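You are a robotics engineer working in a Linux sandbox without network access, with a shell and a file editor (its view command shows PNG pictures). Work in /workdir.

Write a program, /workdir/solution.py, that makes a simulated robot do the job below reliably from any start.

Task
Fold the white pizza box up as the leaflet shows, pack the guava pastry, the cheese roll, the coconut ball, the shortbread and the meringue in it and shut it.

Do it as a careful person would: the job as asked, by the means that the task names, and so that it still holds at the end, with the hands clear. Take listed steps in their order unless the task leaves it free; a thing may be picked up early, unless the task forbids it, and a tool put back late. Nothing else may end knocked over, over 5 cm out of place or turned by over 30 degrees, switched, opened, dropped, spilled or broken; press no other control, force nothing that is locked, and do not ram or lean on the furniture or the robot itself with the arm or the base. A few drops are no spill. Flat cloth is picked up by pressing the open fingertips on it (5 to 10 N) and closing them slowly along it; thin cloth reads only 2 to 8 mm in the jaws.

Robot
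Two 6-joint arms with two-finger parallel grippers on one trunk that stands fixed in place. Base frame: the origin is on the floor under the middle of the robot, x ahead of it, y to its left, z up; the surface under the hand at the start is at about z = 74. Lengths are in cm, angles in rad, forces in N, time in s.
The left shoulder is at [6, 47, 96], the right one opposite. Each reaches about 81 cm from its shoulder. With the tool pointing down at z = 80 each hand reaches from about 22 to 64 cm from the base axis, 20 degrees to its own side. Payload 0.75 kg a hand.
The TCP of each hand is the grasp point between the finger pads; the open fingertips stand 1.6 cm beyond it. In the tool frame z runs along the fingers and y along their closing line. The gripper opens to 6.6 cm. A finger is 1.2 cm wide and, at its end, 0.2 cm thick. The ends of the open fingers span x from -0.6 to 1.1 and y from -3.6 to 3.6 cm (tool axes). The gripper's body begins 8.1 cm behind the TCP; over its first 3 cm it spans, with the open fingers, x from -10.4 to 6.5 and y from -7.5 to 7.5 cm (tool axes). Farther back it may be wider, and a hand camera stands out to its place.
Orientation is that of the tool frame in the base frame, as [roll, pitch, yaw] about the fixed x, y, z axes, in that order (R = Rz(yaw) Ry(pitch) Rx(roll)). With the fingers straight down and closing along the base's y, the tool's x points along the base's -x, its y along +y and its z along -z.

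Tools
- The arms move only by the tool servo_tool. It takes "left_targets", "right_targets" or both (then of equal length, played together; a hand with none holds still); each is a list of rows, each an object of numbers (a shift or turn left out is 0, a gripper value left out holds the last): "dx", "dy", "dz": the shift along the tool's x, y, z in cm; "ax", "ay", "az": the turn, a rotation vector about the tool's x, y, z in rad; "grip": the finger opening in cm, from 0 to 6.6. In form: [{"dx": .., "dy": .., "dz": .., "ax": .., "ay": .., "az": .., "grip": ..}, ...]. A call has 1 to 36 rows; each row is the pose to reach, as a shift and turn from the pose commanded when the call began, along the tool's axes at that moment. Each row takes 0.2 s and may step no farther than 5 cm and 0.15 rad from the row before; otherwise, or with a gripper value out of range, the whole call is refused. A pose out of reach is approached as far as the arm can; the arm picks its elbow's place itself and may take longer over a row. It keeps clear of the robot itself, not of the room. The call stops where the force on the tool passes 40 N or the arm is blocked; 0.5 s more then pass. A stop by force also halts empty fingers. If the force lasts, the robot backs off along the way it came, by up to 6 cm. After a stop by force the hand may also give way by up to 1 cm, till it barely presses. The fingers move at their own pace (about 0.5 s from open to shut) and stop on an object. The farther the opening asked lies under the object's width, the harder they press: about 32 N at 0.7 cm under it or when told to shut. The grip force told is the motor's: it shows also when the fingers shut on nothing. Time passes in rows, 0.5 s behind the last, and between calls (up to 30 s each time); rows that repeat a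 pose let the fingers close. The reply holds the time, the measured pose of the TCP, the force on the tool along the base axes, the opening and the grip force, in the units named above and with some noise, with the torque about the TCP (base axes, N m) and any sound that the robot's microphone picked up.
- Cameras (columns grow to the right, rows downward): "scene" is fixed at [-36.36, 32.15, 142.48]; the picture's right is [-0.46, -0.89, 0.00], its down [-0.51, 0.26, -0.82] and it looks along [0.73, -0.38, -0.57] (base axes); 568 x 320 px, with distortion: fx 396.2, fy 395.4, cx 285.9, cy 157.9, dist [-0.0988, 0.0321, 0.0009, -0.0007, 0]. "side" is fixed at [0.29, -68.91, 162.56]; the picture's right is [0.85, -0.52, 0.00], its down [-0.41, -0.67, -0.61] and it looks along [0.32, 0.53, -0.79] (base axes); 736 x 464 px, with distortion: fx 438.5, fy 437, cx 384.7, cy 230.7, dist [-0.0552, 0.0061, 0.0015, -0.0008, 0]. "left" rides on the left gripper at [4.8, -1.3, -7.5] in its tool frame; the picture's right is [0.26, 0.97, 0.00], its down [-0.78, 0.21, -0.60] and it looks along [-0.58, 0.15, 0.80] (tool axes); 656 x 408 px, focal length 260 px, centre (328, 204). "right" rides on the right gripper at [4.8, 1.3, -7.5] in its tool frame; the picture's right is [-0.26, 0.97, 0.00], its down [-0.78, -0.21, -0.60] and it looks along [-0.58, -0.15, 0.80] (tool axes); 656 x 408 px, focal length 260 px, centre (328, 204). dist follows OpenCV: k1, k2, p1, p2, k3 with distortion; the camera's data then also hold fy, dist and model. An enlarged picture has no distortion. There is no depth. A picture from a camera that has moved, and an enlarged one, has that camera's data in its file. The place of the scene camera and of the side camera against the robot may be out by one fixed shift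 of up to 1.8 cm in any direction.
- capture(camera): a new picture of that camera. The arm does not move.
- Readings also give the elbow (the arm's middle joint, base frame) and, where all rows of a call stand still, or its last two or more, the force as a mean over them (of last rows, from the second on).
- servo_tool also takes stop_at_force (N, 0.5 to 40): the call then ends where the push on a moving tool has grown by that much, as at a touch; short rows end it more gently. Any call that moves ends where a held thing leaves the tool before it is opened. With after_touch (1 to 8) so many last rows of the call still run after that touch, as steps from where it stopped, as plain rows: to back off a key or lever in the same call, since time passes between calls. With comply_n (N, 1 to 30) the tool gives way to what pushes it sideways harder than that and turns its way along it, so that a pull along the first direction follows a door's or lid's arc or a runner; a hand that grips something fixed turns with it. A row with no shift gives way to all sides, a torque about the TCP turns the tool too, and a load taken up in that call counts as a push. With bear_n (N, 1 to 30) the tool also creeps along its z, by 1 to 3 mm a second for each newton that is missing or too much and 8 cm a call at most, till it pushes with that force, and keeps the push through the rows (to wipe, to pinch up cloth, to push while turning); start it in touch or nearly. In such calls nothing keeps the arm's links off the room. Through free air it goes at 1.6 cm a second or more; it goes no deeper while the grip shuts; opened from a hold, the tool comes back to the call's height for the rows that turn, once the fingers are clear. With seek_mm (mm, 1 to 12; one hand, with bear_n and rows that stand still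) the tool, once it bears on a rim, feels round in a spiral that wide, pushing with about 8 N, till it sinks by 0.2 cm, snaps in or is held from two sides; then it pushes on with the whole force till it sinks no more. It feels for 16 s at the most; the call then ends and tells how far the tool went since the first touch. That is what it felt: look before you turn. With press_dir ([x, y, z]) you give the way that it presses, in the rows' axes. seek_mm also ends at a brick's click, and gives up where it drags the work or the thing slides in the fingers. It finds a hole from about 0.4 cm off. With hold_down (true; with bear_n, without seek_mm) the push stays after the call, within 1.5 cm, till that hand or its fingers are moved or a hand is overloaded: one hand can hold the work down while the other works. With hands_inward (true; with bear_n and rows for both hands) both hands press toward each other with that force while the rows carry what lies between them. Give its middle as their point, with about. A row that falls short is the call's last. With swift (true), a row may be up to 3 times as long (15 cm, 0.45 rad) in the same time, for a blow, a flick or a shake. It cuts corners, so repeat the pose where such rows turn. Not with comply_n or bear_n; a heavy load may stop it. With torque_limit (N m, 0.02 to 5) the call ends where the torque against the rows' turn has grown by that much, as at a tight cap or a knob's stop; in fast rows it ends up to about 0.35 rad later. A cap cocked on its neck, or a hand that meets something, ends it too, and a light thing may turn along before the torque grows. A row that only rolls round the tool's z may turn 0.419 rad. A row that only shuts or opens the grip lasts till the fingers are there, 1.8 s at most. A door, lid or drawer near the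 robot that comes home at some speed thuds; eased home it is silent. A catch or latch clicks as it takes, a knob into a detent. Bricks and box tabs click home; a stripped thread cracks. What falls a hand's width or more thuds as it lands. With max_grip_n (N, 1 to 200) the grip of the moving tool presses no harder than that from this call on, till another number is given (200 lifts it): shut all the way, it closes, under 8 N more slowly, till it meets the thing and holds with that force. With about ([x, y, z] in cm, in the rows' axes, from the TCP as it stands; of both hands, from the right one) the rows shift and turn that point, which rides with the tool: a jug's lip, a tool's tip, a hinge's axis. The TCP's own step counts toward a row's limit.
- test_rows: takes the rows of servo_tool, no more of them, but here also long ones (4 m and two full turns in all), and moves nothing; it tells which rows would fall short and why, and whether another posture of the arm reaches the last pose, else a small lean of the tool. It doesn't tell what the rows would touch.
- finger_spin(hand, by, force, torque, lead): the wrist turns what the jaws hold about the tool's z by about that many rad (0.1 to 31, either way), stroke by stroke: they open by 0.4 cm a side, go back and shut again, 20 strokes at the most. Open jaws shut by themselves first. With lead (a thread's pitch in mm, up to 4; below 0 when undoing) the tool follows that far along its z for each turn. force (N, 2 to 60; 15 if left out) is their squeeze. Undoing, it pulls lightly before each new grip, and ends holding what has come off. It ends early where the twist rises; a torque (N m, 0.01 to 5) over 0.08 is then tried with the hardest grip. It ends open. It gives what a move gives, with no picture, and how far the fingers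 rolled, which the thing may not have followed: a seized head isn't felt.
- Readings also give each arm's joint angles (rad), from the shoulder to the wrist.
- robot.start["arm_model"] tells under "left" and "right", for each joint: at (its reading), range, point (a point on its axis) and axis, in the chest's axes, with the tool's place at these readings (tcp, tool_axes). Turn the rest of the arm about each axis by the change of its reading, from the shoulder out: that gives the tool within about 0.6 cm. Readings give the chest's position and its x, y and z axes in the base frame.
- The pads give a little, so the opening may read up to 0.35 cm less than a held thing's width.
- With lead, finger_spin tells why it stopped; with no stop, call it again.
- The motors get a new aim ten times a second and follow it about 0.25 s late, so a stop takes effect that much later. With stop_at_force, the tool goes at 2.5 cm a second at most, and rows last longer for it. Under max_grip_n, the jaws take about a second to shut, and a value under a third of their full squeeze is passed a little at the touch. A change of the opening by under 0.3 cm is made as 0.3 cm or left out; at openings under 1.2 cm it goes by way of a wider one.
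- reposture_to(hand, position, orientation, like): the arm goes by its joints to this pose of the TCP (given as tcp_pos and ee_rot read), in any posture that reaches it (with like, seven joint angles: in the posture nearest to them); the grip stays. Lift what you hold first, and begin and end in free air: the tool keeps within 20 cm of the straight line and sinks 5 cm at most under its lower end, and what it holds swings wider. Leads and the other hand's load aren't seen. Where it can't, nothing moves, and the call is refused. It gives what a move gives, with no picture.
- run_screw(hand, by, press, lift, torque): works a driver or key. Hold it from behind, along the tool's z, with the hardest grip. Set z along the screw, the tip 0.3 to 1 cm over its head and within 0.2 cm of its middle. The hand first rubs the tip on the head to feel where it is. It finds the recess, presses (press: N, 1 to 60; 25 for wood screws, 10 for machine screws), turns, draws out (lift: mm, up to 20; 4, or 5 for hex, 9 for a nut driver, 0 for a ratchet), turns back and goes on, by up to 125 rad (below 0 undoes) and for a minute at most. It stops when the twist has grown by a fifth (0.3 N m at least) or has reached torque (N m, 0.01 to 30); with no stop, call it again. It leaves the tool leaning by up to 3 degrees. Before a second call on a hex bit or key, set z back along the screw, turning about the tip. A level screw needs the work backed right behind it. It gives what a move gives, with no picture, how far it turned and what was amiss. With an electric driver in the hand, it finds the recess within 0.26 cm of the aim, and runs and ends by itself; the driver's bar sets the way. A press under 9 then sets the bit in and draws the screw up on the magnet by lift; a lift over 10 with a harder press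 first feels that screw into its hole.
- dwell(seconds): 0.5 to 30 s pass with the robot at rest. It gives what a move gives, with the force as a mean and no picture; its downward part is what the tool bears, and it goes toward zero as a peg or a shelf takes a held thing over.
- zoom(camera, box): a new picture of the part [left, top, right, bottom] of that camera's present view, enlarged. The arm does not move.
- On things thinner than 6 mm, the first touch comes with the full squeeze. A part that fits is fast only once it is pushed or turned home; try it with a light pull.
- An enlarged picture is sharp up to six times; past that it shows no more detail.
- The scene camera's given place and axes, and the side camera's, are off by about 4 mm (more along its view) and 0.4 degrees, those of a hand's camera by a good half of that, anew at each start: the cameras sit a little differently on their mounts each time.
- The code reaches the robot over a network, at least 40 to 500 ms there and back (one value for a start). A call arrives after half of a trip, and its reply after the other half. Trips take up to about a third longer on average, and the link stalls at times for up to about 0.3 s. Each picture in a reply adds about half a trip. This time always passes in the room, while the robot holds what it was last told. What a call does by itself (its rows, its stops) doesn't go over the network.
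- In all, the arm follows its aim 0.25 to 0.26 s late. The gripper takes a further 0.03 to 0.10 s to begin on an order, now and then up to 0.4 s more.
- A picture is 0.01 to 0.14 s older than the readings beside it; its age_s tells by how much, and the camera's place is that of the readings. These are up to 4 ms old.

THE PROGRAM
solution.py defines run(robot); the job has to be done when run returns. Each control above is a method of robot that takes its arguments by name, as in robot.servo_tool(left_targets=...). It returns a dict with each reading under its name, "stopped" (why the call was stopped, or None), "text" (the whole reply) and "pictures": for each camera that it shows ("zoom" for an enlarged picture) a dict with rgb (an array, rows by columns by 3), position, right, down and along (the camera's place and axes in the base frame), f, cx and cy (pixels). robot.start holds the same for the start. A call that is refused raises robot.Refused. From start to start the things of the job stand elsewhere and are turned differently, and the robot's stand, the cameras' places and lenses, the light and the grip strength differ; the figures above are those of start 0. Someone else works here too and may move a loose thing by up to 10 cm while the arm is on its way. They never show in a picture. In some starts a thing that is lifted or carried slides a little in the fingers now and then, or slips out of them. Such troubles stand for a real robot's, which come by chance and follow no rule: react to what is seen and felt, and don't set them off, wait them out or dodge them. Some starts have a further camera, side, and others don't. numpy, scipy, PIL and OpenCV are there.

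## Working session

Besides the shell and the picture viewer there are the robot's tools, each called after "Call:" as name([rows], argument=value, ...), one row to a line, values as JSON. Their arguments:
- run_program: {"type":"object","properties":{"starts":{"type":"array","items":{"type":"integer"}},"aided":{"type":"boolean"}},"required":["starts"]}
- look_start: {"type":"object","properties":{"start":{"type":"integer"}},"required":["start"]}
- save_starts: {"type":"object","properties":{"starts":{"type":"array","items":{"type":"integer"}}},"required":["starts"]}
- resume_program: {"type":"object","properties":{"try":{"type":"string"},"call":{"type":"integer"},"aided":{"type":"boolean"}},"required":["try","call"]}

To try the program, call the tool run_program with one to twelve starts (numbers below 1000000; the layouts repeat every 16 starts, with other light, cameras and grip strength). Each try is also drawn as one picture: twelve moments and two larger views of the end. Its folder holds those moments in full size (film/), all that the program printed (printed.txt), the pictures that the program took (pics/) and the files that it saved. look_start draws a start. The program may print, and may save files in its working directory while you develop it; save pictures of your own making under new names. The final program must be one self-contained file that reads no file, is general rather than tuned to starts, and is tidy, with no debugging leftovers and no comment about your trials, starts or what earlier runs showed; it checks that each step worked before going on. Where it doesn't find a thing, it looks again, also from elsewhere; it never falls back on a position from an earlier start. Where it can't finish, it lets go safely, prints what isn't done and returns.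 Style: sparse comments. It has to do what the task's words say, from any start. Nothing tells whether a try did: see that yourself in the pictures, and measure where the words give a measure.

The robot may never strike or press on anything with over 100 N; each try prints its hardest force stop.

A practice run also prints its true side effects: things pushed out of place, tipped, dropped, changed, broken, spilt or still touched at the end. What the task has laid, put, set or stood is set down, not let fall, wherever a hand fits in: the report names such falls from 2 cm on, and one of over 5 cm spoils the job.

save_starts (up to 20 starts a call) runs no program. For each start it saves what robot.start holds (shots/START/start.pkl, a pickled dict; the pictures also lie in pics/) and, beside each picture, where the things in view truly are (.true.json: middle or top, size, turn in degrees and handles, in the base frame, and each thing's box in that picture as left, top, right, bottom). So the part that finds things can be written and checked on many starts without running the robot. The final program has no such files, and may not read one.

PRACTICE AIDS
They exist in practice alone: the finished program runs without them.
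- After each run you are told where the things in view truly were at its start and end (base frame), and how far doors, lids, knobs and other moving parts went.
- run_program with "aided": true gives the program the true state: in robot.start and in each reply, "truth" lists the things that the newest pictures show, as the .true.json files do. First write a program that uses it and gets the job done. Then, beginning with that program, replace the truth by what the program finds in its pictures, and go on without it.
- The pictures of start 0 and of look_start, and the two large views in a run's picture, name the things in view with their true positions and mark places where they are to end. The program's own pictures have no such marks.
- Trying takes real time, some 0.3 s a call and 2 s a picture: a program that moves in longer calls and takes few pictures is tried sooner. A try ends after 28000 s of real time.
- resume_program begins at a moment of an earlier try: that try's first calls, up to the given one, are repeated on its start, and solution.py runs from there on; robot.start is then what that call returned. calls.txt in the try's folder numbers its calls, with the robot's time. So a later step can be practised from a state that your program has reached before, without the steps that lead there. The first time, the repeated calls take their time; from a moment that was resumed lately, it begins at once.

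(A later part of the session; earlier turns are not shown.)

```bash
cd /workdir; cat dev/hands.py
```

```text
from scene import *

WIDE = 6.6
PLATFORM = (18.6, 92.5)
STEEP = 2.8
BODY = np.array([(x, y, z) for x, y in ((-4.0, 7.5), (-4.0, -7.5), (3.0, 7.5), (3.0, -7.5), (6.0, 2.5), (6.0, -2.5))
                 for z in (-9.7, -12.7)] + [(x, y, -20.0) for x in (-3.5, 3.5) for y in (-3.5, 3.5)]
                + [(-10.7, y, z) for y in (-2.4, 2.4) for z in (-11.5, -16.0)])
FLANKS = np.vstack([BODY] + [(x, s * y, z) for x in (-2, 2) for s in (1, -1) for y, z in ((5.0, -3.5), (6.3, -6.6))])


def shell(*spans):
    P = np.stack(np.meshgrid(*(np.linspace(a, b, int((b - a) / 1.2) + 2) for a, b in spans)), -1).reshape(-1, 3)
    return P[((P == P.min(0)) | (P == P.max(0))).any(1)]


HULL = np.vstack([shell((-4.3, 2.7), (-7.5, 7.5), (-12.7, -9.7)), shell((3.4, 6.2), (-2.7, 2.7), (-11.5, -8.7)),
                  shell((-10.7, -4.3), (-2.4, 2.4), (-16.2, -11.4)), shell((-3.8, 3.8), (-3.5, 3.5), (-25, -12.7))])
FINGER = np.array([(x * (0.5 - 0.28 * z), y * (0.2 - 0.44 * z) - (1 - y) * 0.094 * z, z) for z in np.arange(-9, 0.1, 1.0)
                   for x in (-1, -0.5, 0, 0.5, 1) for y in (0, 0.5, 1)]).clip([-2.6, 0, -10], [2.1, 3, 0])


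def fingers(opening, beyond=0.0):
    P = FINGER[FINGER[:, 2] <= -beyond] + [0, opening / 2, 0]
    return np.vstack([P, P * [1, -1, 1]])


def leeway(folds, T, opening, beyond=3.0):
    """Room between the box or the table and a hand posed in the box's frame; the fingers' ends don't count."""
    P = apply(T, np.vstack([HULL, fingers(opening, beyond)]))
    room = [P[:len(HULL), 2].min() - 2.5]
    for name, F in list(panel_frames(folds).items())[1:]:
        n, d = PRISMS[name]
        room.append((apply(inv(F), P) @ n.T - d).max(1).min() - 0.4)
    return min(room)


class Unfinished(Exception):
    pass


def upright(yaw=0.0, lean=0.0, toward=90.0):
    """Hand pointing down, turned by yaw; its top leans toward a compass direction (degrees)."""
    way = np.array([np.cos(np.radians(toward)), np.sin(np.radians(toward)), 0])
    return rv(np.cross(UP, way) * np.radians(lean)) @ rv(UP * np.radians(yaw)) @ DOWN


PARK = {'right': frame(upright(0), (30, -48, 102)), 'left': frame(upright(-50), (31, 27, 100))}


def raised(T, by):
    return frame(p=by * UP) @ T


def box_at(place):
    return frame(rv(UP * place[2]), [*place[:2], TABLE])


def off_platform(T):
    P = apply(T, BODY)
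    return bool(((P[:, 0] > PLATFORM[0]) | (P[:, 2] > PLATFORM[1])).all())


class Hands(Rig):
    """Moving about over the table and keeping track of the box."""

    def __init__(self, robot):
        super().__init__(robot)
        self.shots = []
        self.mounted, self.learnt = set(), set()
        self.fixed = {n for n in FOLDS if 'ear' not in n}
        self.tall = np.zeros(GRID.shape[:2])

    def note(self, tag, side='right'):
        pass

    def reaches(self, side, T):
        P = apply(T, FLANKS)
        tall = self.tall[cells(P)]
        return off_platform(T) and ((tall == 0) | (P[:, 2] - TABLE > tall)).all() and self.arms[side].posture(T) is not None

    def above(self, side, T, by):
        """A pose raised by this much, or as far as the arm reaches."""
        return next((P for P in (raised(T, k) for k in np.arange(by, 0, -1.5)) if self.arms[side].posture(P) is not None), T)

    def hop(self, side, T, opening=None, height=8.0):
        """Go to a pose by way of a height that clears the box's walls."""
        arm = self.arms[side]
        now = arm.pose(arm.aim)
        far = np.linalg.norm(gap(now, T) * [1, 1, 0, 4, 4, 4]) > 1.5
        before, after = ([self.above(side, P, TABLE + height - P[2, 3])] if far and P[2, 3] < TABLE + height - 1.2 else [] for P in (now, T))
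        for _ in range(3):
            if self.travel(side, before + after + [T], opening):
                return
            self.move(side, [(raised(arm.pose(arm.aim), 4), None)])
            before = []
        raise Unfinished(f'the {side} hand is blocked')

    def park(self, side):
        self.hop(side, PARK[side], WIDE, 20)

    def use(self, side):
        """Get the other hand out of the way."""
        other = 'left' if side == 'right' else 'right'
        if np.linalg.norm(self.arms[other].pose()[:3, 3] - PARK[other][:3, 3]) > 5:
            self.park(other)

    def shot(self, side):
        view = self.picture(side)
        if side not in self.mounted and self.arms[side].opening > 6 and self.fit_mount(side, view):
            self.mounted.add(side)
        return view

    def rivals(self, guesses=({},), places=None):
        """States to fit from: each set of changed folds at each place of the box."""
        out = []
        for guess in guesses:
            for place in [self.x[BOX]] if places is None else places:
                x, P = self.x.copy(), self.P.copy()
                x[BOX.stop - len(place):BOX.stop] = place
                for name, angle in guess.items():
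                    i = FOLD.start + FOLDS.index(name)
                    P[i, :] = P[:, i] = 0
                    x[i], P[i, i] = angle, 36
                out.append((x, P))
        return out

    def contest(self, side, view, states, reaches):
        return max(filter(None, (self.fit(side, view, *s, reaches) for s in states)), key=lambda f: f['score'], default=None)

    def best_fit(self, side, view, states, reaches=(24, 16, 10, 6, 4, 3), least=30):
        """Keep the best fit if it is good; a panel that isn't found is tried at other folds."""
        best = self.contest(side, view, states, reaches)
        missing = best['missing'][:2] if best and best['count'] > 30 and best['share'] > 0.4 else []
        for name in dict.fromkeys(n for m in missing for n in (m, PANELS[m][0]) if n not in {'base', *self.fixed}):
            if not best['missing']:
                break
            i, P = FOLD.start + FOLDS.index(name), best['before'].copy()
            P[i, i] += 36
            angles = range(-29 if 'ear' in name else -5, 105, 12)
            rival = self.contest(side, view, [(np.r_[best['x'][:i], a, best['x'][i + 1:]], P) for a in angles], (12, 7, 4, 3))
            if rival and rival['count'] > best['count'] + 5 and rival['score'] > best['score'] + 12:
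                best = rival
        self.seen = (view, best)
        if best and best['count'] > least and best['share'] > (0.55 if self.load else 0.72) and best['surprise'] < 30:
            self.store(best['x'], best['P'])
            return True
        return False

    def fix(self, folds):
        for name, angle in folds.items():
            self.expect(name, angle, 0.5)
        self.fixed |= set(folds)

    def search(self, side, view, guesses=({},), turn=45, moved=True):
        """Find the box anywhere in a picture."""
        x, P, likely = self.x.copy(), self.P.copy(), guesses[len(guesses) // 2]
        place = locate(self, side, view, {**self.folds, **likely}, np.radians(np.arange(-turn, turn + 1, 3)))
        steps = [(0, 0, 0), (2, 0, 0.08), (-2, 0, -0.08), (0, 3, -0.08), (0, -3, 0.08), (2, -3, -0.12), (-2, 3, 0.12)]
        if moved:
            self.x[BOX] = place
            self.P[BOX, :] = self.P[:, BOX] = 0
            self.loosen(3, 0.1)
        rough = self.contest(side, view, self.rivals([likely], place + steps), (40, 24, 16, 10, 6, 4, 3))
        if rough and self.best_fit(side, view, self.rivals(guesses, [rough['x'][:BOX.stop]]), least=80):
            return True
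        self.store(x, P)
        return False

    def overview(self, guesses=({},)):
        """Look for the box from high up, from several places if need be."""
        if self.arms['left'].pose()[1, 3] < 12 and self.arms['left'].opening > 6:
            self.park('left')
        for x, y, yaw in ((30, -28, 0), (36, -18, 0), (32, -42, 0), (38, -30, 90), (26, -15, 0)):
            self.hop('right', frame(upright(yaw), (x, y, TABLE + 29)), WIDE, 29)
            if self.search('right', self.shot('right'), guesses):
                return
        raise Unfinished('the box is not to be seen')

    def glance(self, side='right', guesses=({},), drift=1.0):
        """Update the box's place from the hand's camera; guesses are rival sets of changed folds."""
        view = self.shot(side)
        self.loosen(drift, 0.03 * drift)
        self.P[FOLD, FOLD] += np.diag([2.0 * (abs(a) > 2 and n not in self.fixed) for n, a in self.folds.items()])
        places = [np.r_[apply(self.box(), step)[:2], self.x[BOX][2]] for step in ((2, 0, 0), (-2, 0, 0), (0, 2, 0), (0, -2, 0))]
        return (self.best_fit(side, view, self.rivals(guesses)) or self.best_fit(side, view, self.rivals(guesses, places))
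                or self.search(side, view, guesses, 21))

    def see(self, side='right', guesses=({},), drift=1.0):
        if self.glance(side, guesses, drift):
            return True
        self.overview(guesses)
        return False

    def stand_over(self, side, pose_of, opening=WIDE, height=8.0):
        """Go to a pose given in terms of the box, until a look confirms its place."""
        for attempt in range(5):
            T = pose_of()
            self.hop(side, T, opening, height)
            close = self.see(side)
            if np.linalg.norm(gap(T, pose_of())[:3]) < 1.5 and (close or attempt):
                return None if close else self.hop(side, pose_of(), opening, height)
        raise Unfinished('the box does not stay in its place')

    def survey(self):
        """Find the box, learn the right arm's errors on it and map the free part of the table."""
        self.x[BOX] = 38, -25, 0
        self.overview()
        middle = np.array([np.clip(self.x[BOX][0], 36, 41), np.clip(self.x[BOX][1], -32, -22), TABLE])
        for offset, yaw, lean, toward in (((0, -8, 22), 0, 15, 180), ((2, -14, 17), 90, 0, 0), ((-6, 2, 11), 90, 25, -20),
                                          ((4, 14, 16), -90, 15, 150), ((-2, 6, 10), 0, 0, 0)):
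            self.hop('right', frame(upright(yaw, lean, toward), middle + offset), WIDE)
            if self.see(drift=0.02):
                self.shots.append((self.seen[0], self.arms['right'].q.copy()))
            self.note('survey')
        self.map_table()

    def map_table(self):
        arm = self.arms['right']
        mount = nudge(MOUNT['right'], arm.cal[6:12])
        free = np.zeros(GRID.shape[:2], np.uint8)
        for view, q in self.shots:
            free |= on_table(view, arm.tool(q) @ mount, [surfaces(view)[1] & ~finger_mask(view, mount, WIDE).astype(bool)])[0]
        self.shots = []
        rows = free[:, (GRID[0, :, 1] > -70) & (GRID[0, :, 1] < 0)].sum(1) > 12
        self.table_edge = GRID[rows.argmax(), 0, 0]
        free[GRID[..., 0] < self.table_edge + 2] = 1
        for poly in self.outline(self.x[BOX]):
            cv2.fillPoly(free, [np.round((poly - GRID[0, 0])[:, ::-1] / CELL).astype(np.int32)], 1)
        free = cv2.morphologyEx(free, cv2.MORPH_CLOSE, np.ones((5, 5), np.uint8))
        count, label, stats, _ = cv2.connectedComponentsWithStats(1 - free)
        blocked = (stats[:, cv2.CC_STAT_AREA] * CELL ** 2 > 120)[label] & (label > 0)
        self.room = cv2.distanceTransform((~blocked).astype(np.uint8), cv2.DIST_L2, 5) * CELL
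        P = apply(inv(self.box()), np.dstack([GRID, self.room]))
        leaflet = cv2.dilate((blocked & (P[..., 0] > 15) & (P[..., 1] < 21) & (GRID[..., 1] > -70)).astype(np.uint8), np.ones((3, 3), np.uint8))
        self.tall = np.minimum(cv2.distanceTransform(leaflet, cv2.DIST_L2, 5) * CELL * STEEP, 28)

    def outline(self, place):
        F, B = panel_frames(self.folds), box_at(place)
        return [apply(B @ F[n], np.c_[v[3], np.zeros(len(v[3]))])[:, :2] for n, v in PANELS.items()]

    def clearance(self, places):
        """Free table round the parts of the box that lie low, at each of these places."""
        P = place_samples(panel_frames(self.folds), S_PANEL, S_POINT)
        P = P[P[:, 2] < 1.5][::3]
        c, s = np.cos(places[:, 2:]), np.sin(places[:, 2:])
        return self.room[cells(places[:, None, :2] + np.dstack([c * P[:, 0] - s * P[:, 1], s * P[:, 0] + c * P[:, 1]]))].min(1)

    def let_go(self, side='right', opening=WIDE, by=6.5):
        arm = self.arms[side]
        T = arm.pose(arm.aim)
        self.move(side, [(T, opening), (raised(T, 0.5), opening), (raised(T, by), opening)])
        self.learn(side)

    def back_off(self, side, by, opening=None):
        """Draw a hand back along its fingers, as far as the arm allows."""
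        arm = self.arms[side]
        T = arm.pose(arm.aim)
        way = [P for P in (T @ frame(p=[0, 0, -k]) for k in np.arange(0, by + 0.1, 1.0)) if arm.posture(P) is not None]
        if way:
            self.move(side, [(way[0], opening), (way[-1], opening)])

    def make_room(self, want, suits, margin=2.5):
        """Unless the hands reach all that they need to, bring the box to the nearest free place where they do."""
        def fits(place):
            return suits(box_at(place))

        for _ in range(4):
            if fits(self.x[BOX]):
                return True
            turns = np.radians([-8, -4, 0, 4, 8]) if max(self.folds['side+'], self.folds['side-']) > 55 else self.x[BOX][2:]
            steps = np.stack(np.meshgrid(np.arange(-7, 7.1, 0.5), np.arange(-12, 12.1, 1.5), turns), -1).reshape(-1, 3)
            places = steps + [*want, 0]
            room = self.clearance(places)
            cost = np.linalg.norm(steps * [1, 0.4, 12], axis=1) + 2.5 * np.maximum(0, margin - room)
            order = [i for i in cost.argsort() if room[i] > 0.4 and places[i, 0] > self.table_edge + 7][:400]
            place = next((p for p in places[order] if fits(p) and fits(p - [0.5, 0, 0]) and fits(p + [0.5, -0.7, 0])), None)
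            if place is None:
                return False
            self.shift_box(place)
        return fits(self.x[BOX])

    def handle(self, names, place):
        """A raised side, and a pose on it, by which the box can be taken to a place."""
        holds = [(n, frame(upright(90), (11.15 if n == 'side+' else -11.15, y, 2.3))) for n in names for y in (-3, 4) if self.folds[n] > 55]
        return next(((n, H) for n, H in holds if all(self.reaches('right', raised(B @ H, k)) for B in (self.box(), box_at(place)) for k in (0, 5.5))), None)

    def carry_box(self, name, hold, place):
        """Pinch a side, which also sets it upright, and take the box to a place."""
        above = frame(p=(np.sign(hold[0, 3]) * 3 * np.cos(np.radians(self.folds[name])), 0, 5.5)) @ hold
        self.stand_over('right', lambda: self.box() @ above)
        A, B = self.box() @ hold, self.box() @ hold if place is None else box_at(place) @ hold
        self.move('right', [(raised(self.box() @ above, -4), WIDE), (A, 4), (A, 2), (A, 1), (A, 0), (A, 0), (raised(A, 0.15), 0)], 2, max_grip_n=200)
        self.move('right', [(raised(B, 0.15), 0)], 1.5, 0.06)
        self.move('right', [(B, 1), (B, 2.5), (B, 4), (raised(B, 5.5), WIDE)])
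        self.learn('right')
        self.x[BOX] = self.x[BOX] if place is None else place
        self.note('carried box')
        self.see('right', [{} if name in self.fixed else {name: max(self.folds[name], 81)}], 1.3)

    def shift_box(self, place):
        """Carry the box by a raised side, or drag it under the fingertips while it is flat."""
        handle = self.handle(('side+', 'side-'), place)
        if handle:
            return self.carry_box(*handle, place)
        place = np.r_[place[:2], self.x[BOX][2]]
        H = frame(upright(0), (3, 0, THICK))
        self.stand_over('right', lambda: raised(self.box() @ H, 7))
        A, B = self.box() @ H, box_at(place) @ H
        way = (B - A)[:3, 3] / (np.linalg.norm((B - A)[:3, 3]) + 1e-6)
        down = np.r_[-12 * UP, 0, 0, 0]
        pull = down + np.r_[5 * way, 0, 0, 0]
        self.move('right', [(raised(A, 0.5), WIDE), (A, WIDE, down), (A, WIDE, pull), (B, WIDE, pull), (B, WIDE, down)], 1.5)
        self.let_go()
        self.x[BOX] = place
        self.note('dragged')
        self.see(drift=1.3)
```

```bash
cd /workdir; cat dev/fold.py dev/roll.py
```

```text
from hands import *

# name: (middle of the stroke on the crease, way out, panels that rise together)
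FLAPS = {'side+': ((11.15, 0), (1, 0), ['side+']), 'side-': ((-11.15, 0), (-1, 0), ['side-']),
         'wing+': ((10.65, -25), (1, 0), ['wing+']), 'wing-': ((-10.65, -25), (-1, 0), ['wing-']),
         'flap': ((0, -32.78), (0, -1), ['flap']), 'top': ((0, 14.45), (0, 1), ['top', 'inner']),
         'front': ((0, 9.65), (0, 1), ['front', 'top', 'inner'])}
LENGTH = {'side': 4.8, 'wing': 4.05, 'flap': 4.12, 'front': 4.8, 'top': 0.69, 'inner': 4.58}
CURL = ('top', 'inner')
BENCH = (41.0, -29.0)
FLARE = 0.094
ELASTIC, SET = 16.5, 0.6


def turn2(degrees):
    c, s = np.cos(np.radians(degrees)), np.sin(np.radians(degrees))
    return np.array([[c, -s], [s, c]])


def outer_face(chain):
    """Points along the lower face of hinged panels, given as (name, fold) from the first crease on."""
    root, angle, out = np.zeros(2), 0.0, []
    for name, fold in chain:
        angle, length = angle + max(fold, 0), LENGTH[name.strip('+-')]
        out.append(root + np.c_[np.linspace(0, length, 50), np.full(50, -THICK / 2)] @ turn2(angle).T)
        root = root + turn2(angle)[:, 0] * length
    return np.vstack(out)


def span(chain, depth=0.0, tilt=0.0):
    """Opening at which the outer finger meets a flap while the inner tip stands behind its crease."""
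    a, b = ((outer_face(chain) + [depth + 0.2, -THICK / 2]) @ turn2(tilt)).T
    return (a - FLARE * b)[b >= min(-0.3, b.max() - 0.01)].max() - 0.2


class Stance:
    """Hand poses astride a crease, with the inner fingertip on the panel behind it."""

    def __init__(self, box, point, way, yaw=None, lean=0.0):
        self.box, self.point, self.way = box, np.array([*point, THICK]), np.array([*way, 0.0])
        self.yaw = (0 if way[1] else np.pi / 2) if yaw is None else yaw
        self.lean = lean

    def __call__(self, depth, tilt, opening, lift=0.0, down=0.0, inward=0.0, share=0.0, grip=None):
        lean = np.radians(self.lean)
        R = rv(np.cross(self.way, UP) * np.radians(tilt))
        half = R @ self.way * (opening / 2 + 0.2)
        foot = self.point - (depth + 0.2) * self.way + (lift + 0.5 * abs(lean)) * UP
        T = frame(R @ rv(self.way * lean) @ rv(UP * self.yaw) @ DOWN, foot + half)
        force = self.box[:3, :3] @ (-down * UP - inward * self.way)
        return (self.box @ T, opening if grip is None else grip,
                np.r_[force, np.cross(self.box[:3, :3] @ half * (share - 1), force)])

    def depth(self, arm):
        """How far behind the crease the inner fingertip stands."""
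        tips = apply(inv(self.box) @ arm.pose(), [[0, s * (arm.opening / 2 + 0.2), 0] for s in (1, -1)])
        return ((self.point - tips) @ self.way).max() - 0.2


class Folder(Hands):
    def chain(self, name, more=0.0):
        return [(n, self.folds[n] + more * (n == name)) for n in FLAPS[name][2]]

    def angle(self, name):
        return max(0.0, self.folds[name] + self.folds['inner'] * (name == 'top'))

    def stance(self, name, box=None):
        """A stance that the wrist can tilt in; it leans sideways if it must and the flap is already off the table."""
        arm, flat, best = self.arms['right'], self.angle(name) < 9 and name != 'front', None
        for lean, half_turns in [(k, n) for k in ((0,) if flat else (0, -12, 12, -20, 20)) for n in (0, 1)]:
            S = Stance(self.box() if box is None else box, *FLAPS[name][:2], lean=lean)
            S.yaw -= np.pi * half_turns
            q, S.most = arm.posture(S(2, 0, 4.5)[0]), 0
            for tilt in range(12, 52, 3) if q is not None else ():
                q, miss = arm.solve(S(2, tilt, 4.5)[0], q)
                if miss > 0.1 or not arm.allows(q) or q[4] < 0.22:
                    break
                S.most = tilt
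            if S.most >= (15 if flat else 51) and (best is None or S.most > best.most + 3):
                best = S
            if S.most == 51:
                break
        return best

    def step_off(self, S, path, depth):
        """Open and straighten the hand while it still holds the card down, then lift it."""
        arm = self.arms['right']
        for _ in range(2):
            if self.move('right', path + [S(depth, 0, WIDE, lift=0.5), S(depth, 0, WIDE, lift=7 + 3 * (self.folds['top'] > 70))]):
                return self.learn('right')
            path = [(raised(arm.pose(arm.aim), 0.3), WIDE)]
        self.let_go()

    def pry(self, name, attempt=0, most=44):
        """Pinch a low flap's edge against the card behind its crease, and tilt the hand to raise it.

        Gives the least and the most that it may have been bent to."""
        S, arm, rest = self.stance(name), self.arms['right'], self.angle(name)
        S.point += np.cross(S.way, UP) * (0, 1.5, -1.5)[attempt % 3]
        reach = 5.65 if name == 'front' else span(self.chain(name))
        flat = rest < 4 and name != 'front'
        tilt = -(2.3, 2.8, 2.0, 3.2)[attempt % 4] if flat else -1.2
        squeeze = ((11.5, 10, 12.5)[attempt % 3] if flat else 10 if rest < 9 else 7.5) - 2.5 * (name == 'top' and attempt < 2)
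        d = WIDE - 0.45 - reach
        way_in = [S(d - 1.5, tilt, WIDE, lift=k) for k in (9, 1.2)] if name == 'front' else [S(d, tilt, WIDE, lift=6)]
        ok = self.move('right', way_in + [S(d, tilt, WIDE, lift=k) for k in (1.1, 0.15)] + [S(d, tilt, WIDE, down=17, share=0.5)]
                       + [S(d, tilt, reach + d - 0.6, down=17, inward=2, share=0.5)] * 3, 1.5, max_grip_n=squeeze)
        if name == 'front':
            ok = ok and self.move('right', [S(d, tilt, reach + d - 0.6, down=17, inward=2, grip=reach + d - 1.6)] * 3)
        self.note('close')
        w, d = arm.opening, S.depth(arm)
        tilts = [t for t in (-0.5, 1, 2.5, 4, 6, 8, 10, 12, 14, 16, 18, 21, 24, 27, 30, 33, 36, 39, 42, 44, 48) if t <= min(most, S.most)]
        if ok:
            self.move('right', [S(d, t, w - t * (t + 2 * rest) / 2400, down=23 if flat else 21, inward=8 if flat else 6,
                                  grip=max(0, w - 1 - t / 25)) for t in tilts], 1.0, 0.09)
            self.note('tilt')
        stayed, d = ok and arm.opening > arm.grip + 0.3, S.depth(arm)
        self.step_off(S, [S(d, tilts[-1] * 0.6, min(WIDE, arm.opening + 1), down=12), S(d, 0, WIDE, down=12)] * ok, d)
        return rest + tilts[-1] * stayed, rest + 1.8 * tilts[-1]

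    def sweep(self, name, top):
        """Close the outer finger on a raised flap, whose edge slides up it as the flap bends over."""
        S, rest = self.stance(name), self.angle(name)
        d = min(4.2 if top > 140 else 3.6, WIDE - 0.5 - span(self.chain(name)))

        def at(angle, slack=0.0, **push):
            tilt = np.clip(angle - (68 if name == 'top' else 80), 0, 48)
            return S(d, tilt, np.clip(span(self.chain(name, angle - rest), d, tilt) + slack, 0, WIDE), **push)

        angles = np.linspace(rest, top, int((top - rest) / 7) + 2)
        self.move('right', [S(d, 0, WIDE, lift=k) for k in (6, 1.2, 0.1)] + [S(d, 0, WIDE, down=19, inward=3)]
                  + [at(a, down=21, inward=4) for a in angles] + [at(top, down=23, inward=4)] * 8 * (top > 140), 2, 0.11, max_grip_n=13)
        self.note(f'sweep {d:.1f} {top:.0f}')
        self.step_off(S, [at(a, 0.2, down=15) for a in np.linspace(min(top, 145), 85, 5)[1:]] + [S(d, 0, WIDE, down=12)], d)
        return top - 30, top + 10

    def flatten(self, name):
        """Lay a raised flap right over onto the card behind its crease."""
        S = self.stance(name)
        d = min(4.7, WIDE - 0.4 - span(self.chain(name)))
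        arc = [(20, 6.3), (35, 5.5), (45, 4.0), (45, 3.0), (45, 1.9 if name == 'top' else 1.5)]
        ok = self.move('right', [S(d, 0, WIDE, lift=7), S(d, 0, WIDE, lift=1.2), S(d, 0, WIDE, lift=0.1), S(d, 0, WIDE, down=19, inward=3)]
                       + [S(d, *p, down=20, inward=3) for p in arc], 2, 0.11, max_grip_n=15)
        self.note(f'flatten {d:.1f}')
        self.step_off(S, [S(d, *p, down=15) for p in arc[-2::-1]] + [S(d, 0, WIDE, down=12)], d)
        return 125, 165

    def lookout(self, name):
        """Where the hand stands to look at a flap."""
        depth, lift = (6.5, 10) if name == 'front' else (4.5, 8) if name == 'top' else (2.5, 8)
        return (self.stance(name) or Stance(self.box(), *FLAPS[name][:2]))(depth, 0, WIDE, lift=lift)[0]

    def judge(self, name, low, high):
        """See where a flap has come to rest."""
        angles = np.linspace(low, high + 2, int((high - low) / 9) + 2)
        guesses = [{name: a} for a in angles]
        if name == 'top':
            self.fix(dict.fromkeys(CURL, 1 + high / 20))
            guesses = [{n: a - self.folds[n]} for a in angles for n in CURL]
        if name == 'front':
            curl = max(CURL, key=self.folds.get)
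            guesses = [{'front': a, curl: self.folds[curl] - less, **{e: max(self.folds[e], 44 + a / 1.6) for e in ('fear+', 'fear-')}}
                       for a in angles for less in (0, 9)]
        if name.startswith('side') and high > 76:
            for ear in ('fear', 'bear'):
                self.expect(ear + name[-1], -5, 4)
        self.hop('right', self.lookout(name), WIDE, 10 if name == 'front' else 7)
        self.see('right', guesses, 1.3)
        if name == 'top':
            self.fixed.discard(max(CURL, key=self.folds.get))

    def can_crease(self, name, box):
        S = Stance(box, *FLAPS[name][:2])
        first = S(min(3.6, WIDE - 0.5 - span(self.chain(name))), -2, WIDE)[0]
        return all(self.reaches('right', T) for T in (first, raised(first, 7))) and self.stance(name, box) is not None

    def crease(self, name, enough, top=133):
        """Bend a flap again and again until it stays up at the angle wanted."""
        deep = pries = 0
        self.fixed.discard(name)
        for _ in range(24):
            if self.angle(name) >= enough - 5 * deep:
                return
            if not self.make_room(BENCH, lambda box: self.can_crease(name, box)):
                raise Unfinished(f'there is no room to fold the {name}')
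            if np.linalg.norm(gap(self.lookout(name), self.arms['right'].pose()) * [1, 1, 0.5, 9, 9, 9]) > 3.5:
                self.stand_over('right', lambda: self.lookout(name), height=10 if self.folds['top'] > 30 else 8)
                continue
            before = self.angle(name)
            if name == 'front':
                peaks = self.pry(name, 0, 48 if before < 15 else 42 if before < 24 else 27)
            elif before < 30:
                peaks, pries = self.pry(name, pries), pries + 1
            elif before < 58:
                peaks = self.sweep(name, 133)
            else:
                peaks, deep = self.flatten(name) if name != 'side' + name[-1] else self.sweep(name, top), deep + 1
            self.note('up')
            self.judge(name, *np.maximum(before, SET * (np.array(peaks) - ELASTIC)))
        raise Unfinished(f'the {name} does not stay up')

    def swing_ear(self, name, pivot, arc, back, rests):
        """With one fingertip planted inside the corner, swing the other round it, taking the ear along."""
        sx, sy = (1 if name[-1] == '+' else -1), (1 if name[0] == 'f' else -1)

        def at(box, swing, opening, **more):
            way = (sx * np.sin(np.radians(swing)), sy * np.cos(np.radians(swing)))
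            return Stance(box, (sx * pivot[0], sy * pivot[1]), way, -np.radians(swing) * sx * sy)(0, 5, opening, **more)

        if not self.make_room(BENCH, lambda box: all(self.reaches('right', at(box, *p)[0]) for p in (arc[0], arc[-1]))):
            raise Unfinished(f'there is no room to fold the {name}')
        self.stand_over('right', lambda: at(self.box(), *arc[0], lift=7)[0])
        B, before = self.box(), self.folds[name]
        ok = self.move('right', [at(B, *arc[0], lift=1), at(B, *arc[0], lift=0.1)] + [at(B, *p, down=18) for p in arc[:1] + arc],
                       2, 0.11, max_grip_n=200)
        self.note('ear')
        if ok and self.move('right', [at(B, *p, down=15) for p in back] + [at(B, *back[-1], lift=0.7), at(B, back[-1][0], WIDE, lift=7)], 2.5, 0.125):
            self.learn('right')
        else:
            self.let_go()
        side = 'side' + name[-1]
        if side not in self.fixed:
            self.expect(side, min(self.folds[side], 69), 5)
        self.see('right', [{name: a} for a in (*rests, before)])

    def tuck_ear(self, name):
        arc = ((40, 6.6), (20, 6.0), (0, 5.2), (-20, 4.2), (-32, 3.2), (-38, 2.3))
        for _ in range(5):
            if self.folds[name] > 55:
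                return
            self.swing_ear(name, (9.8, 5.7), arc, (arc[-2], (-10, 5.5)), (64, 52, 40))
        raise Unfinished(f'the {name} does not stay in')
from fold import *

GRASP, PRESS, STANDING = 4.0, -5.5, 82.0
ROLLING = (35.0, -21.0)
LATCHED = {'front': 90, 'top': 85, 'inner': 95, 'side+': 89.5, 'side-': 89.5, 'fear+': 89.5, 'fear-': 89.5}
LEFT_VIEWS = (((-2, 18, 21), -90, 5, 110), ((-4, 13, 16), -20, 15, 120), ((-4, 8, 14), 60, 32, 120),
              ((-5, 13, 12), -90, 25, 115), ((-5, 12, 12), -150, 25, 115), ((-5, 9, 12), -90, 35, 120))


class Roller(Folder):
    def look_over(self, guesses=({},), drift=1.0, yaw=0):
        self.use('right')
        self.hop('right', self.box() @ frame(upright(yaw), (-1, 1, 19) if yaw else (-3, 5, 17)), WIDE, 14)
        return self.see('right', guesses, drift)

    def learn_left(self):
        """Learn the left arm's errors from looks at the box, which must lie still between the right hand's looks."""
        for _ in range(3):
            self.look_over(yaw=90)
            self.look_over(drift=0.02)
            x, P, good = self.x.copy(), self.P.copy(), 0
            self.park('right')
            for p, *turn in LEFT_VIEWS:
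                T = self.box() @ frame(upright(*turn), p)
                if self.reaches('left', T):
                    self.hop('left', T, WIDE, 14)
                    view = self.shot('left')
                    good += self.best_fit('left', view, self.rivals()) if good else self.search('left', view, turn=12, moved=False)
                    self.note('learn', 'left')
            self.park('left')
            self.hop('right', self.lookout('front'), WIDE, 14)
            if good > 1 and self.best_fit('right', self.shot('right'), self.rivals()):
                return
            self.store(x, P)
        raise Unfinished('the left hand does not see the box')

    def poke(self, box, fold, clear=0.0, force=0.0):
        """The left hand's shut tips on the inner wall, with the front wall upright and the rest folded this far."""
        share = self.folds['top'] / max(1.0, self.folds['top'] + self.folds['inner'])
        top = min(fold * share, 95) if share > 0.5 else max(self.folds['top'], fold - 130)
        F = panel_frames({'front': 88, 'top': top, 'inner': fold - top})['inner']
        normal = -F[:3, 2]
        R = upright(-90, np.interp(fold, [60, 135], [42, 28]), np.interp(fold, [60, 135], [115, 128]))
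        off = THICK / 2 + abs(normal @ R[:, :2]) @ [0.5, 0.2] + clear
        T = frame(R, apply(F, [PRESS, 18.9, 0]) + off * normal)
        return box @ T, 0.0, np.r_[box[:3, :3] @ (-force * normal), 0, 0, 0]

    def on_roll(self, box, clear=0.0, force=0.0):
        """The left hand's shut tips on top of the rolled wall."""
        return box @ frame(upright(-90, 28, 128), (PRESS, 8.95, 5.25 + clear)), 0.0, np.r_[box[:3, :3] @ [0, -0.33, -1] * force, 0, 0, 0]

    def holding(self, S, depth, tilt, front=STANDING, **more):
        chain = [('front', front)] + [(n, self.folds[n]) for n in CURL]
        return S(depth, tilt, min(WIDE, span(chain, depth, tilt) - 0.1), **more)

    def stand_front_up(self, S):
        """Close the outer finger on the front wall till it stands, then lean the hand out of the inner wall's way."""
        rest, chain = min(self.folds['front'], 69), self.chain('front')
        across = outer_face(chain)[:, 0]
        d = min(max(2.6, 0.6 - across.min()), WIDE - 0.3 - span(chain))
        entry = np.clip((WIDE - across.max() - across.min()) / 2, d - 0.8, d)
        path = [S(entry, 0, WIDE, lift=1.2), S(d, 0, WIDE, lift=1), S(d, 0, WIDE, lift=0.1), S(d, 0, WIDE, down=19, inward=3)]
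        most = np.interp(d, [2.6, 3.8], [47, 40])
        for angle in np.linspace(rest, STANDING, 9):
            x, z = outer_face([('front', angle)] + chain[1:])[-1]
            tilt = np.clip(0.9 * (angle - rest), np.degrees(np.arctan2(-x - d, z)) - 9, most)
            path.append(self.holding(S, d, tilt, angle, down=20, inward=4))
        path += [self.holding(S, d, t, down=20, inward=4) for t in np.linspace(tilt, most, int((most - tilt) / 9) + 2)[1:]]
        self.hop('right', S(entry, 0, WIDE, lift=10)[0], WIDE, 10)
        ok = self.move('right', path, 2, 0.1, max_grip_n=15)
        self.note('raised')
        return ok, d, most

    def press_inner(self, S, depth, tilt):
        """Work the inner wall down over the ears in short strokes; if they jam it, try the front wall at other angles."""
        B = S.box
        self.hop('left', self.poke(B, 45, 6)[0], 0, 16)
        self.move('left', [self.poke(B, 45, 1)] + [self.poke(B, f, force=2) for f in (55, 65, 75, 85)], 0.8)
        self.note('poke 85', 'left')
        for more in (0, -5, 5, -9, 0, 9):
            self.move('right', [self.holding(S, depth, tilt, STANDING + more, down=20, inward=4)])
            for low in (106, 110, 113, 114) if more else (98, 102, 106, 110, 112):
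                self.move('left', [self.poke(B, low, force=4)] * 2 + [self.poke(B, 88 + 0.65 * (low - 98))] * 2, 0.8)
                self.note(f'dither {low}', 'left')
            self.move('left', [self.poke(B, f, force=4) for f in (105, 112, 120, 120)], 0.6)
            self.note('poke 120', 'left')
            if self.arms['left'].pose()[2, 3] < self.poke(B, 120)[0][2, 3] + 0.6:
                return True
        return False

    def take_roll(self, S, depth, tilt):
        """While the left hand holds the inner wall down, get both walls between the right hand's fingers."""
        B = S.box
        self.move('right', [self.holding(S, depth, tilt, lift=0.4)]
                  + [S(d, min(t, tilt), WIDE, lift=0.5) for d, t in ((3.9, 42), (4.4, 32), (4.95, 18), (5.4, 6), (5.55, 0))]
                  + [S(5.55, 0, WIDE, down=15)], 1.5, 0.09)
        self.note('regrasp')
        self.move('left', [self.poke(B, f, force=5) for f in (130, 138)], 0.6)
        self.note('poke 140', 'left')
        self.move('right', [S(d, 0, w, lift=0.35) for d, w in ((5.55, WIDE), (4.6, 5.1), (3.9, 4.1), (3.4, 3.5), (3.1, 3.2))], 0.6, max_grip_n=200)
        self.note('closing')

    def squeeze_roll(self, S):
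        """Pinch the two walls together; rocking the hand helps the tabs over the floor."""
        arm = self.arms['right']
        for k in range(21):
            w = arm.opening
            if w < 1.05:
                return True
            tilt = 2 if k % 3 == 2 else min(14, 5 + 3 * (k % 3) + 2 * (k // 3))
            self.move('right', [S(w - 0.3, tilt, w, lift=0.2, grip=max(0, w - 1.0))] * 3, 0.6)
            self.note('squeeze')
        return False

    def seat_tabs(self, S):
        """Pinch and ease so that the tabs drop into their slots; if they don't click, press the roll down as well."""
        for force in (0, 20, 25, 28):
            if force:
                self.move('left', [self.on_roll(S.box, k) for k in (2, 0.5)] + [self.on_roll(S.box, 0, force)] * 3, 1.0)
                self.note(f'top {force}', 'left')
            for squeeze in (200, 7, 5, 12) if force else (200, 7):
                self.move('right', [S(0.75, 4, 0.85, lift=0.3, grip=0)] * 7, max_grip_n=squeeze)
                self.note(f'squeezed {squeeze}')
                self.move('right', [S(1.0, 3, 1.3, lift=0.4)] * 3)
                self.note('eased')
                if self.clicks:
                    break
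            if force:
                self.move('left', [self.on_roll(S.box, k) for k in (0, 2)], 1.0)
            if self.clicks:
                return

    def roll_once(self):
        B, self.clicks = self.box(), 0
        S = Stance(B, (GRASP, 9.65), (0, 1))
        ok, depth, tilt = self.stand_front_up(S)
        if ok and self.press_inner(S, depth, tilt):
            self.take_roll(S, depth, tilt)
            self.back_off('left', 8)
            if self.squeeze_roll(S):
                self.seat_tabs(S)
            self.back_off('left', 4)
            self.move('right', [S(1.2, 0, 2, lift=0.8), S(2, 0, 3.5, lift=1)] * (self.clicks > 0) + [S(4, 0, WIDE, lift=1), S(4, 0, WIDE, lift=10)], 2)
        else:
            self.back_off('left', 9 * ok)
            self.step_off(S, [self.holding(S, depth, t, down=15) for t in (tilt, 30, 15)] * ok + [S(depth, 5, WIDE, down=12)], depth)
        self.note('free')
        self.park('left')

    def can_roll(self, box):
        S = Stance(box, (GRASP, 9.65), (0, 1))
        return (all(self.reaches('left', self.poke(box, *p)[0]) for p in ((45, 6), (85, -1), (112, -1), (140, -1), (140, 3)))
                and all(self.reaches('right', S(*p, lift=h)[0]) for *p, h in ((2.6, 0, WIDE, 10), (2.6, 0, WIDE, 0), (2.6, 47, 5, 0))))

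    def roll_in(self):
        """Raise the front wall and roll its inner half over the ears until its tabs click."""
        for attempt in range(4):
            for name in ('side-', 'side+'):
                handle = self.folds[name] < 77 and self.handle([name], self.x[BOX])
                if handle and (name == 'side-' or self.can_roll(self.box())):
                    self.carry_box(*handle, None)
            if not self.make_room(ROLLING, self.can_roll):
                raise Unfinished('there is no room to roll the front wall in')
            if 'left' not in self.learnt:
                self.learn_left()
                self.learnt.add('left')
            self.stand_over('right', lambda: self.lookout('front'), height=11)
            before = {n: self.folds[n] for n in LATCHED}
            self.roll_once()
            self.fixed -= set(LATCHED)
            if self.clicks:
                self.fix(LATCHED)
                return self.look_over(drift=1.5)
            sprung = [dict(zip(LATCHED, (f, *curl, 84, 84, e, e))) for f, e in ((50, 76), (64, 85))
                      for curl in ((before['top'], before['inner']), (72, 20), (72, 38), (72, 52), (20, 78), (35, 75))]
            self.look_over(sprung + [LATCHED], 1.5, 90)
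            self.note('sprung')
        raise Unfinished('the front wall does not click in')
```

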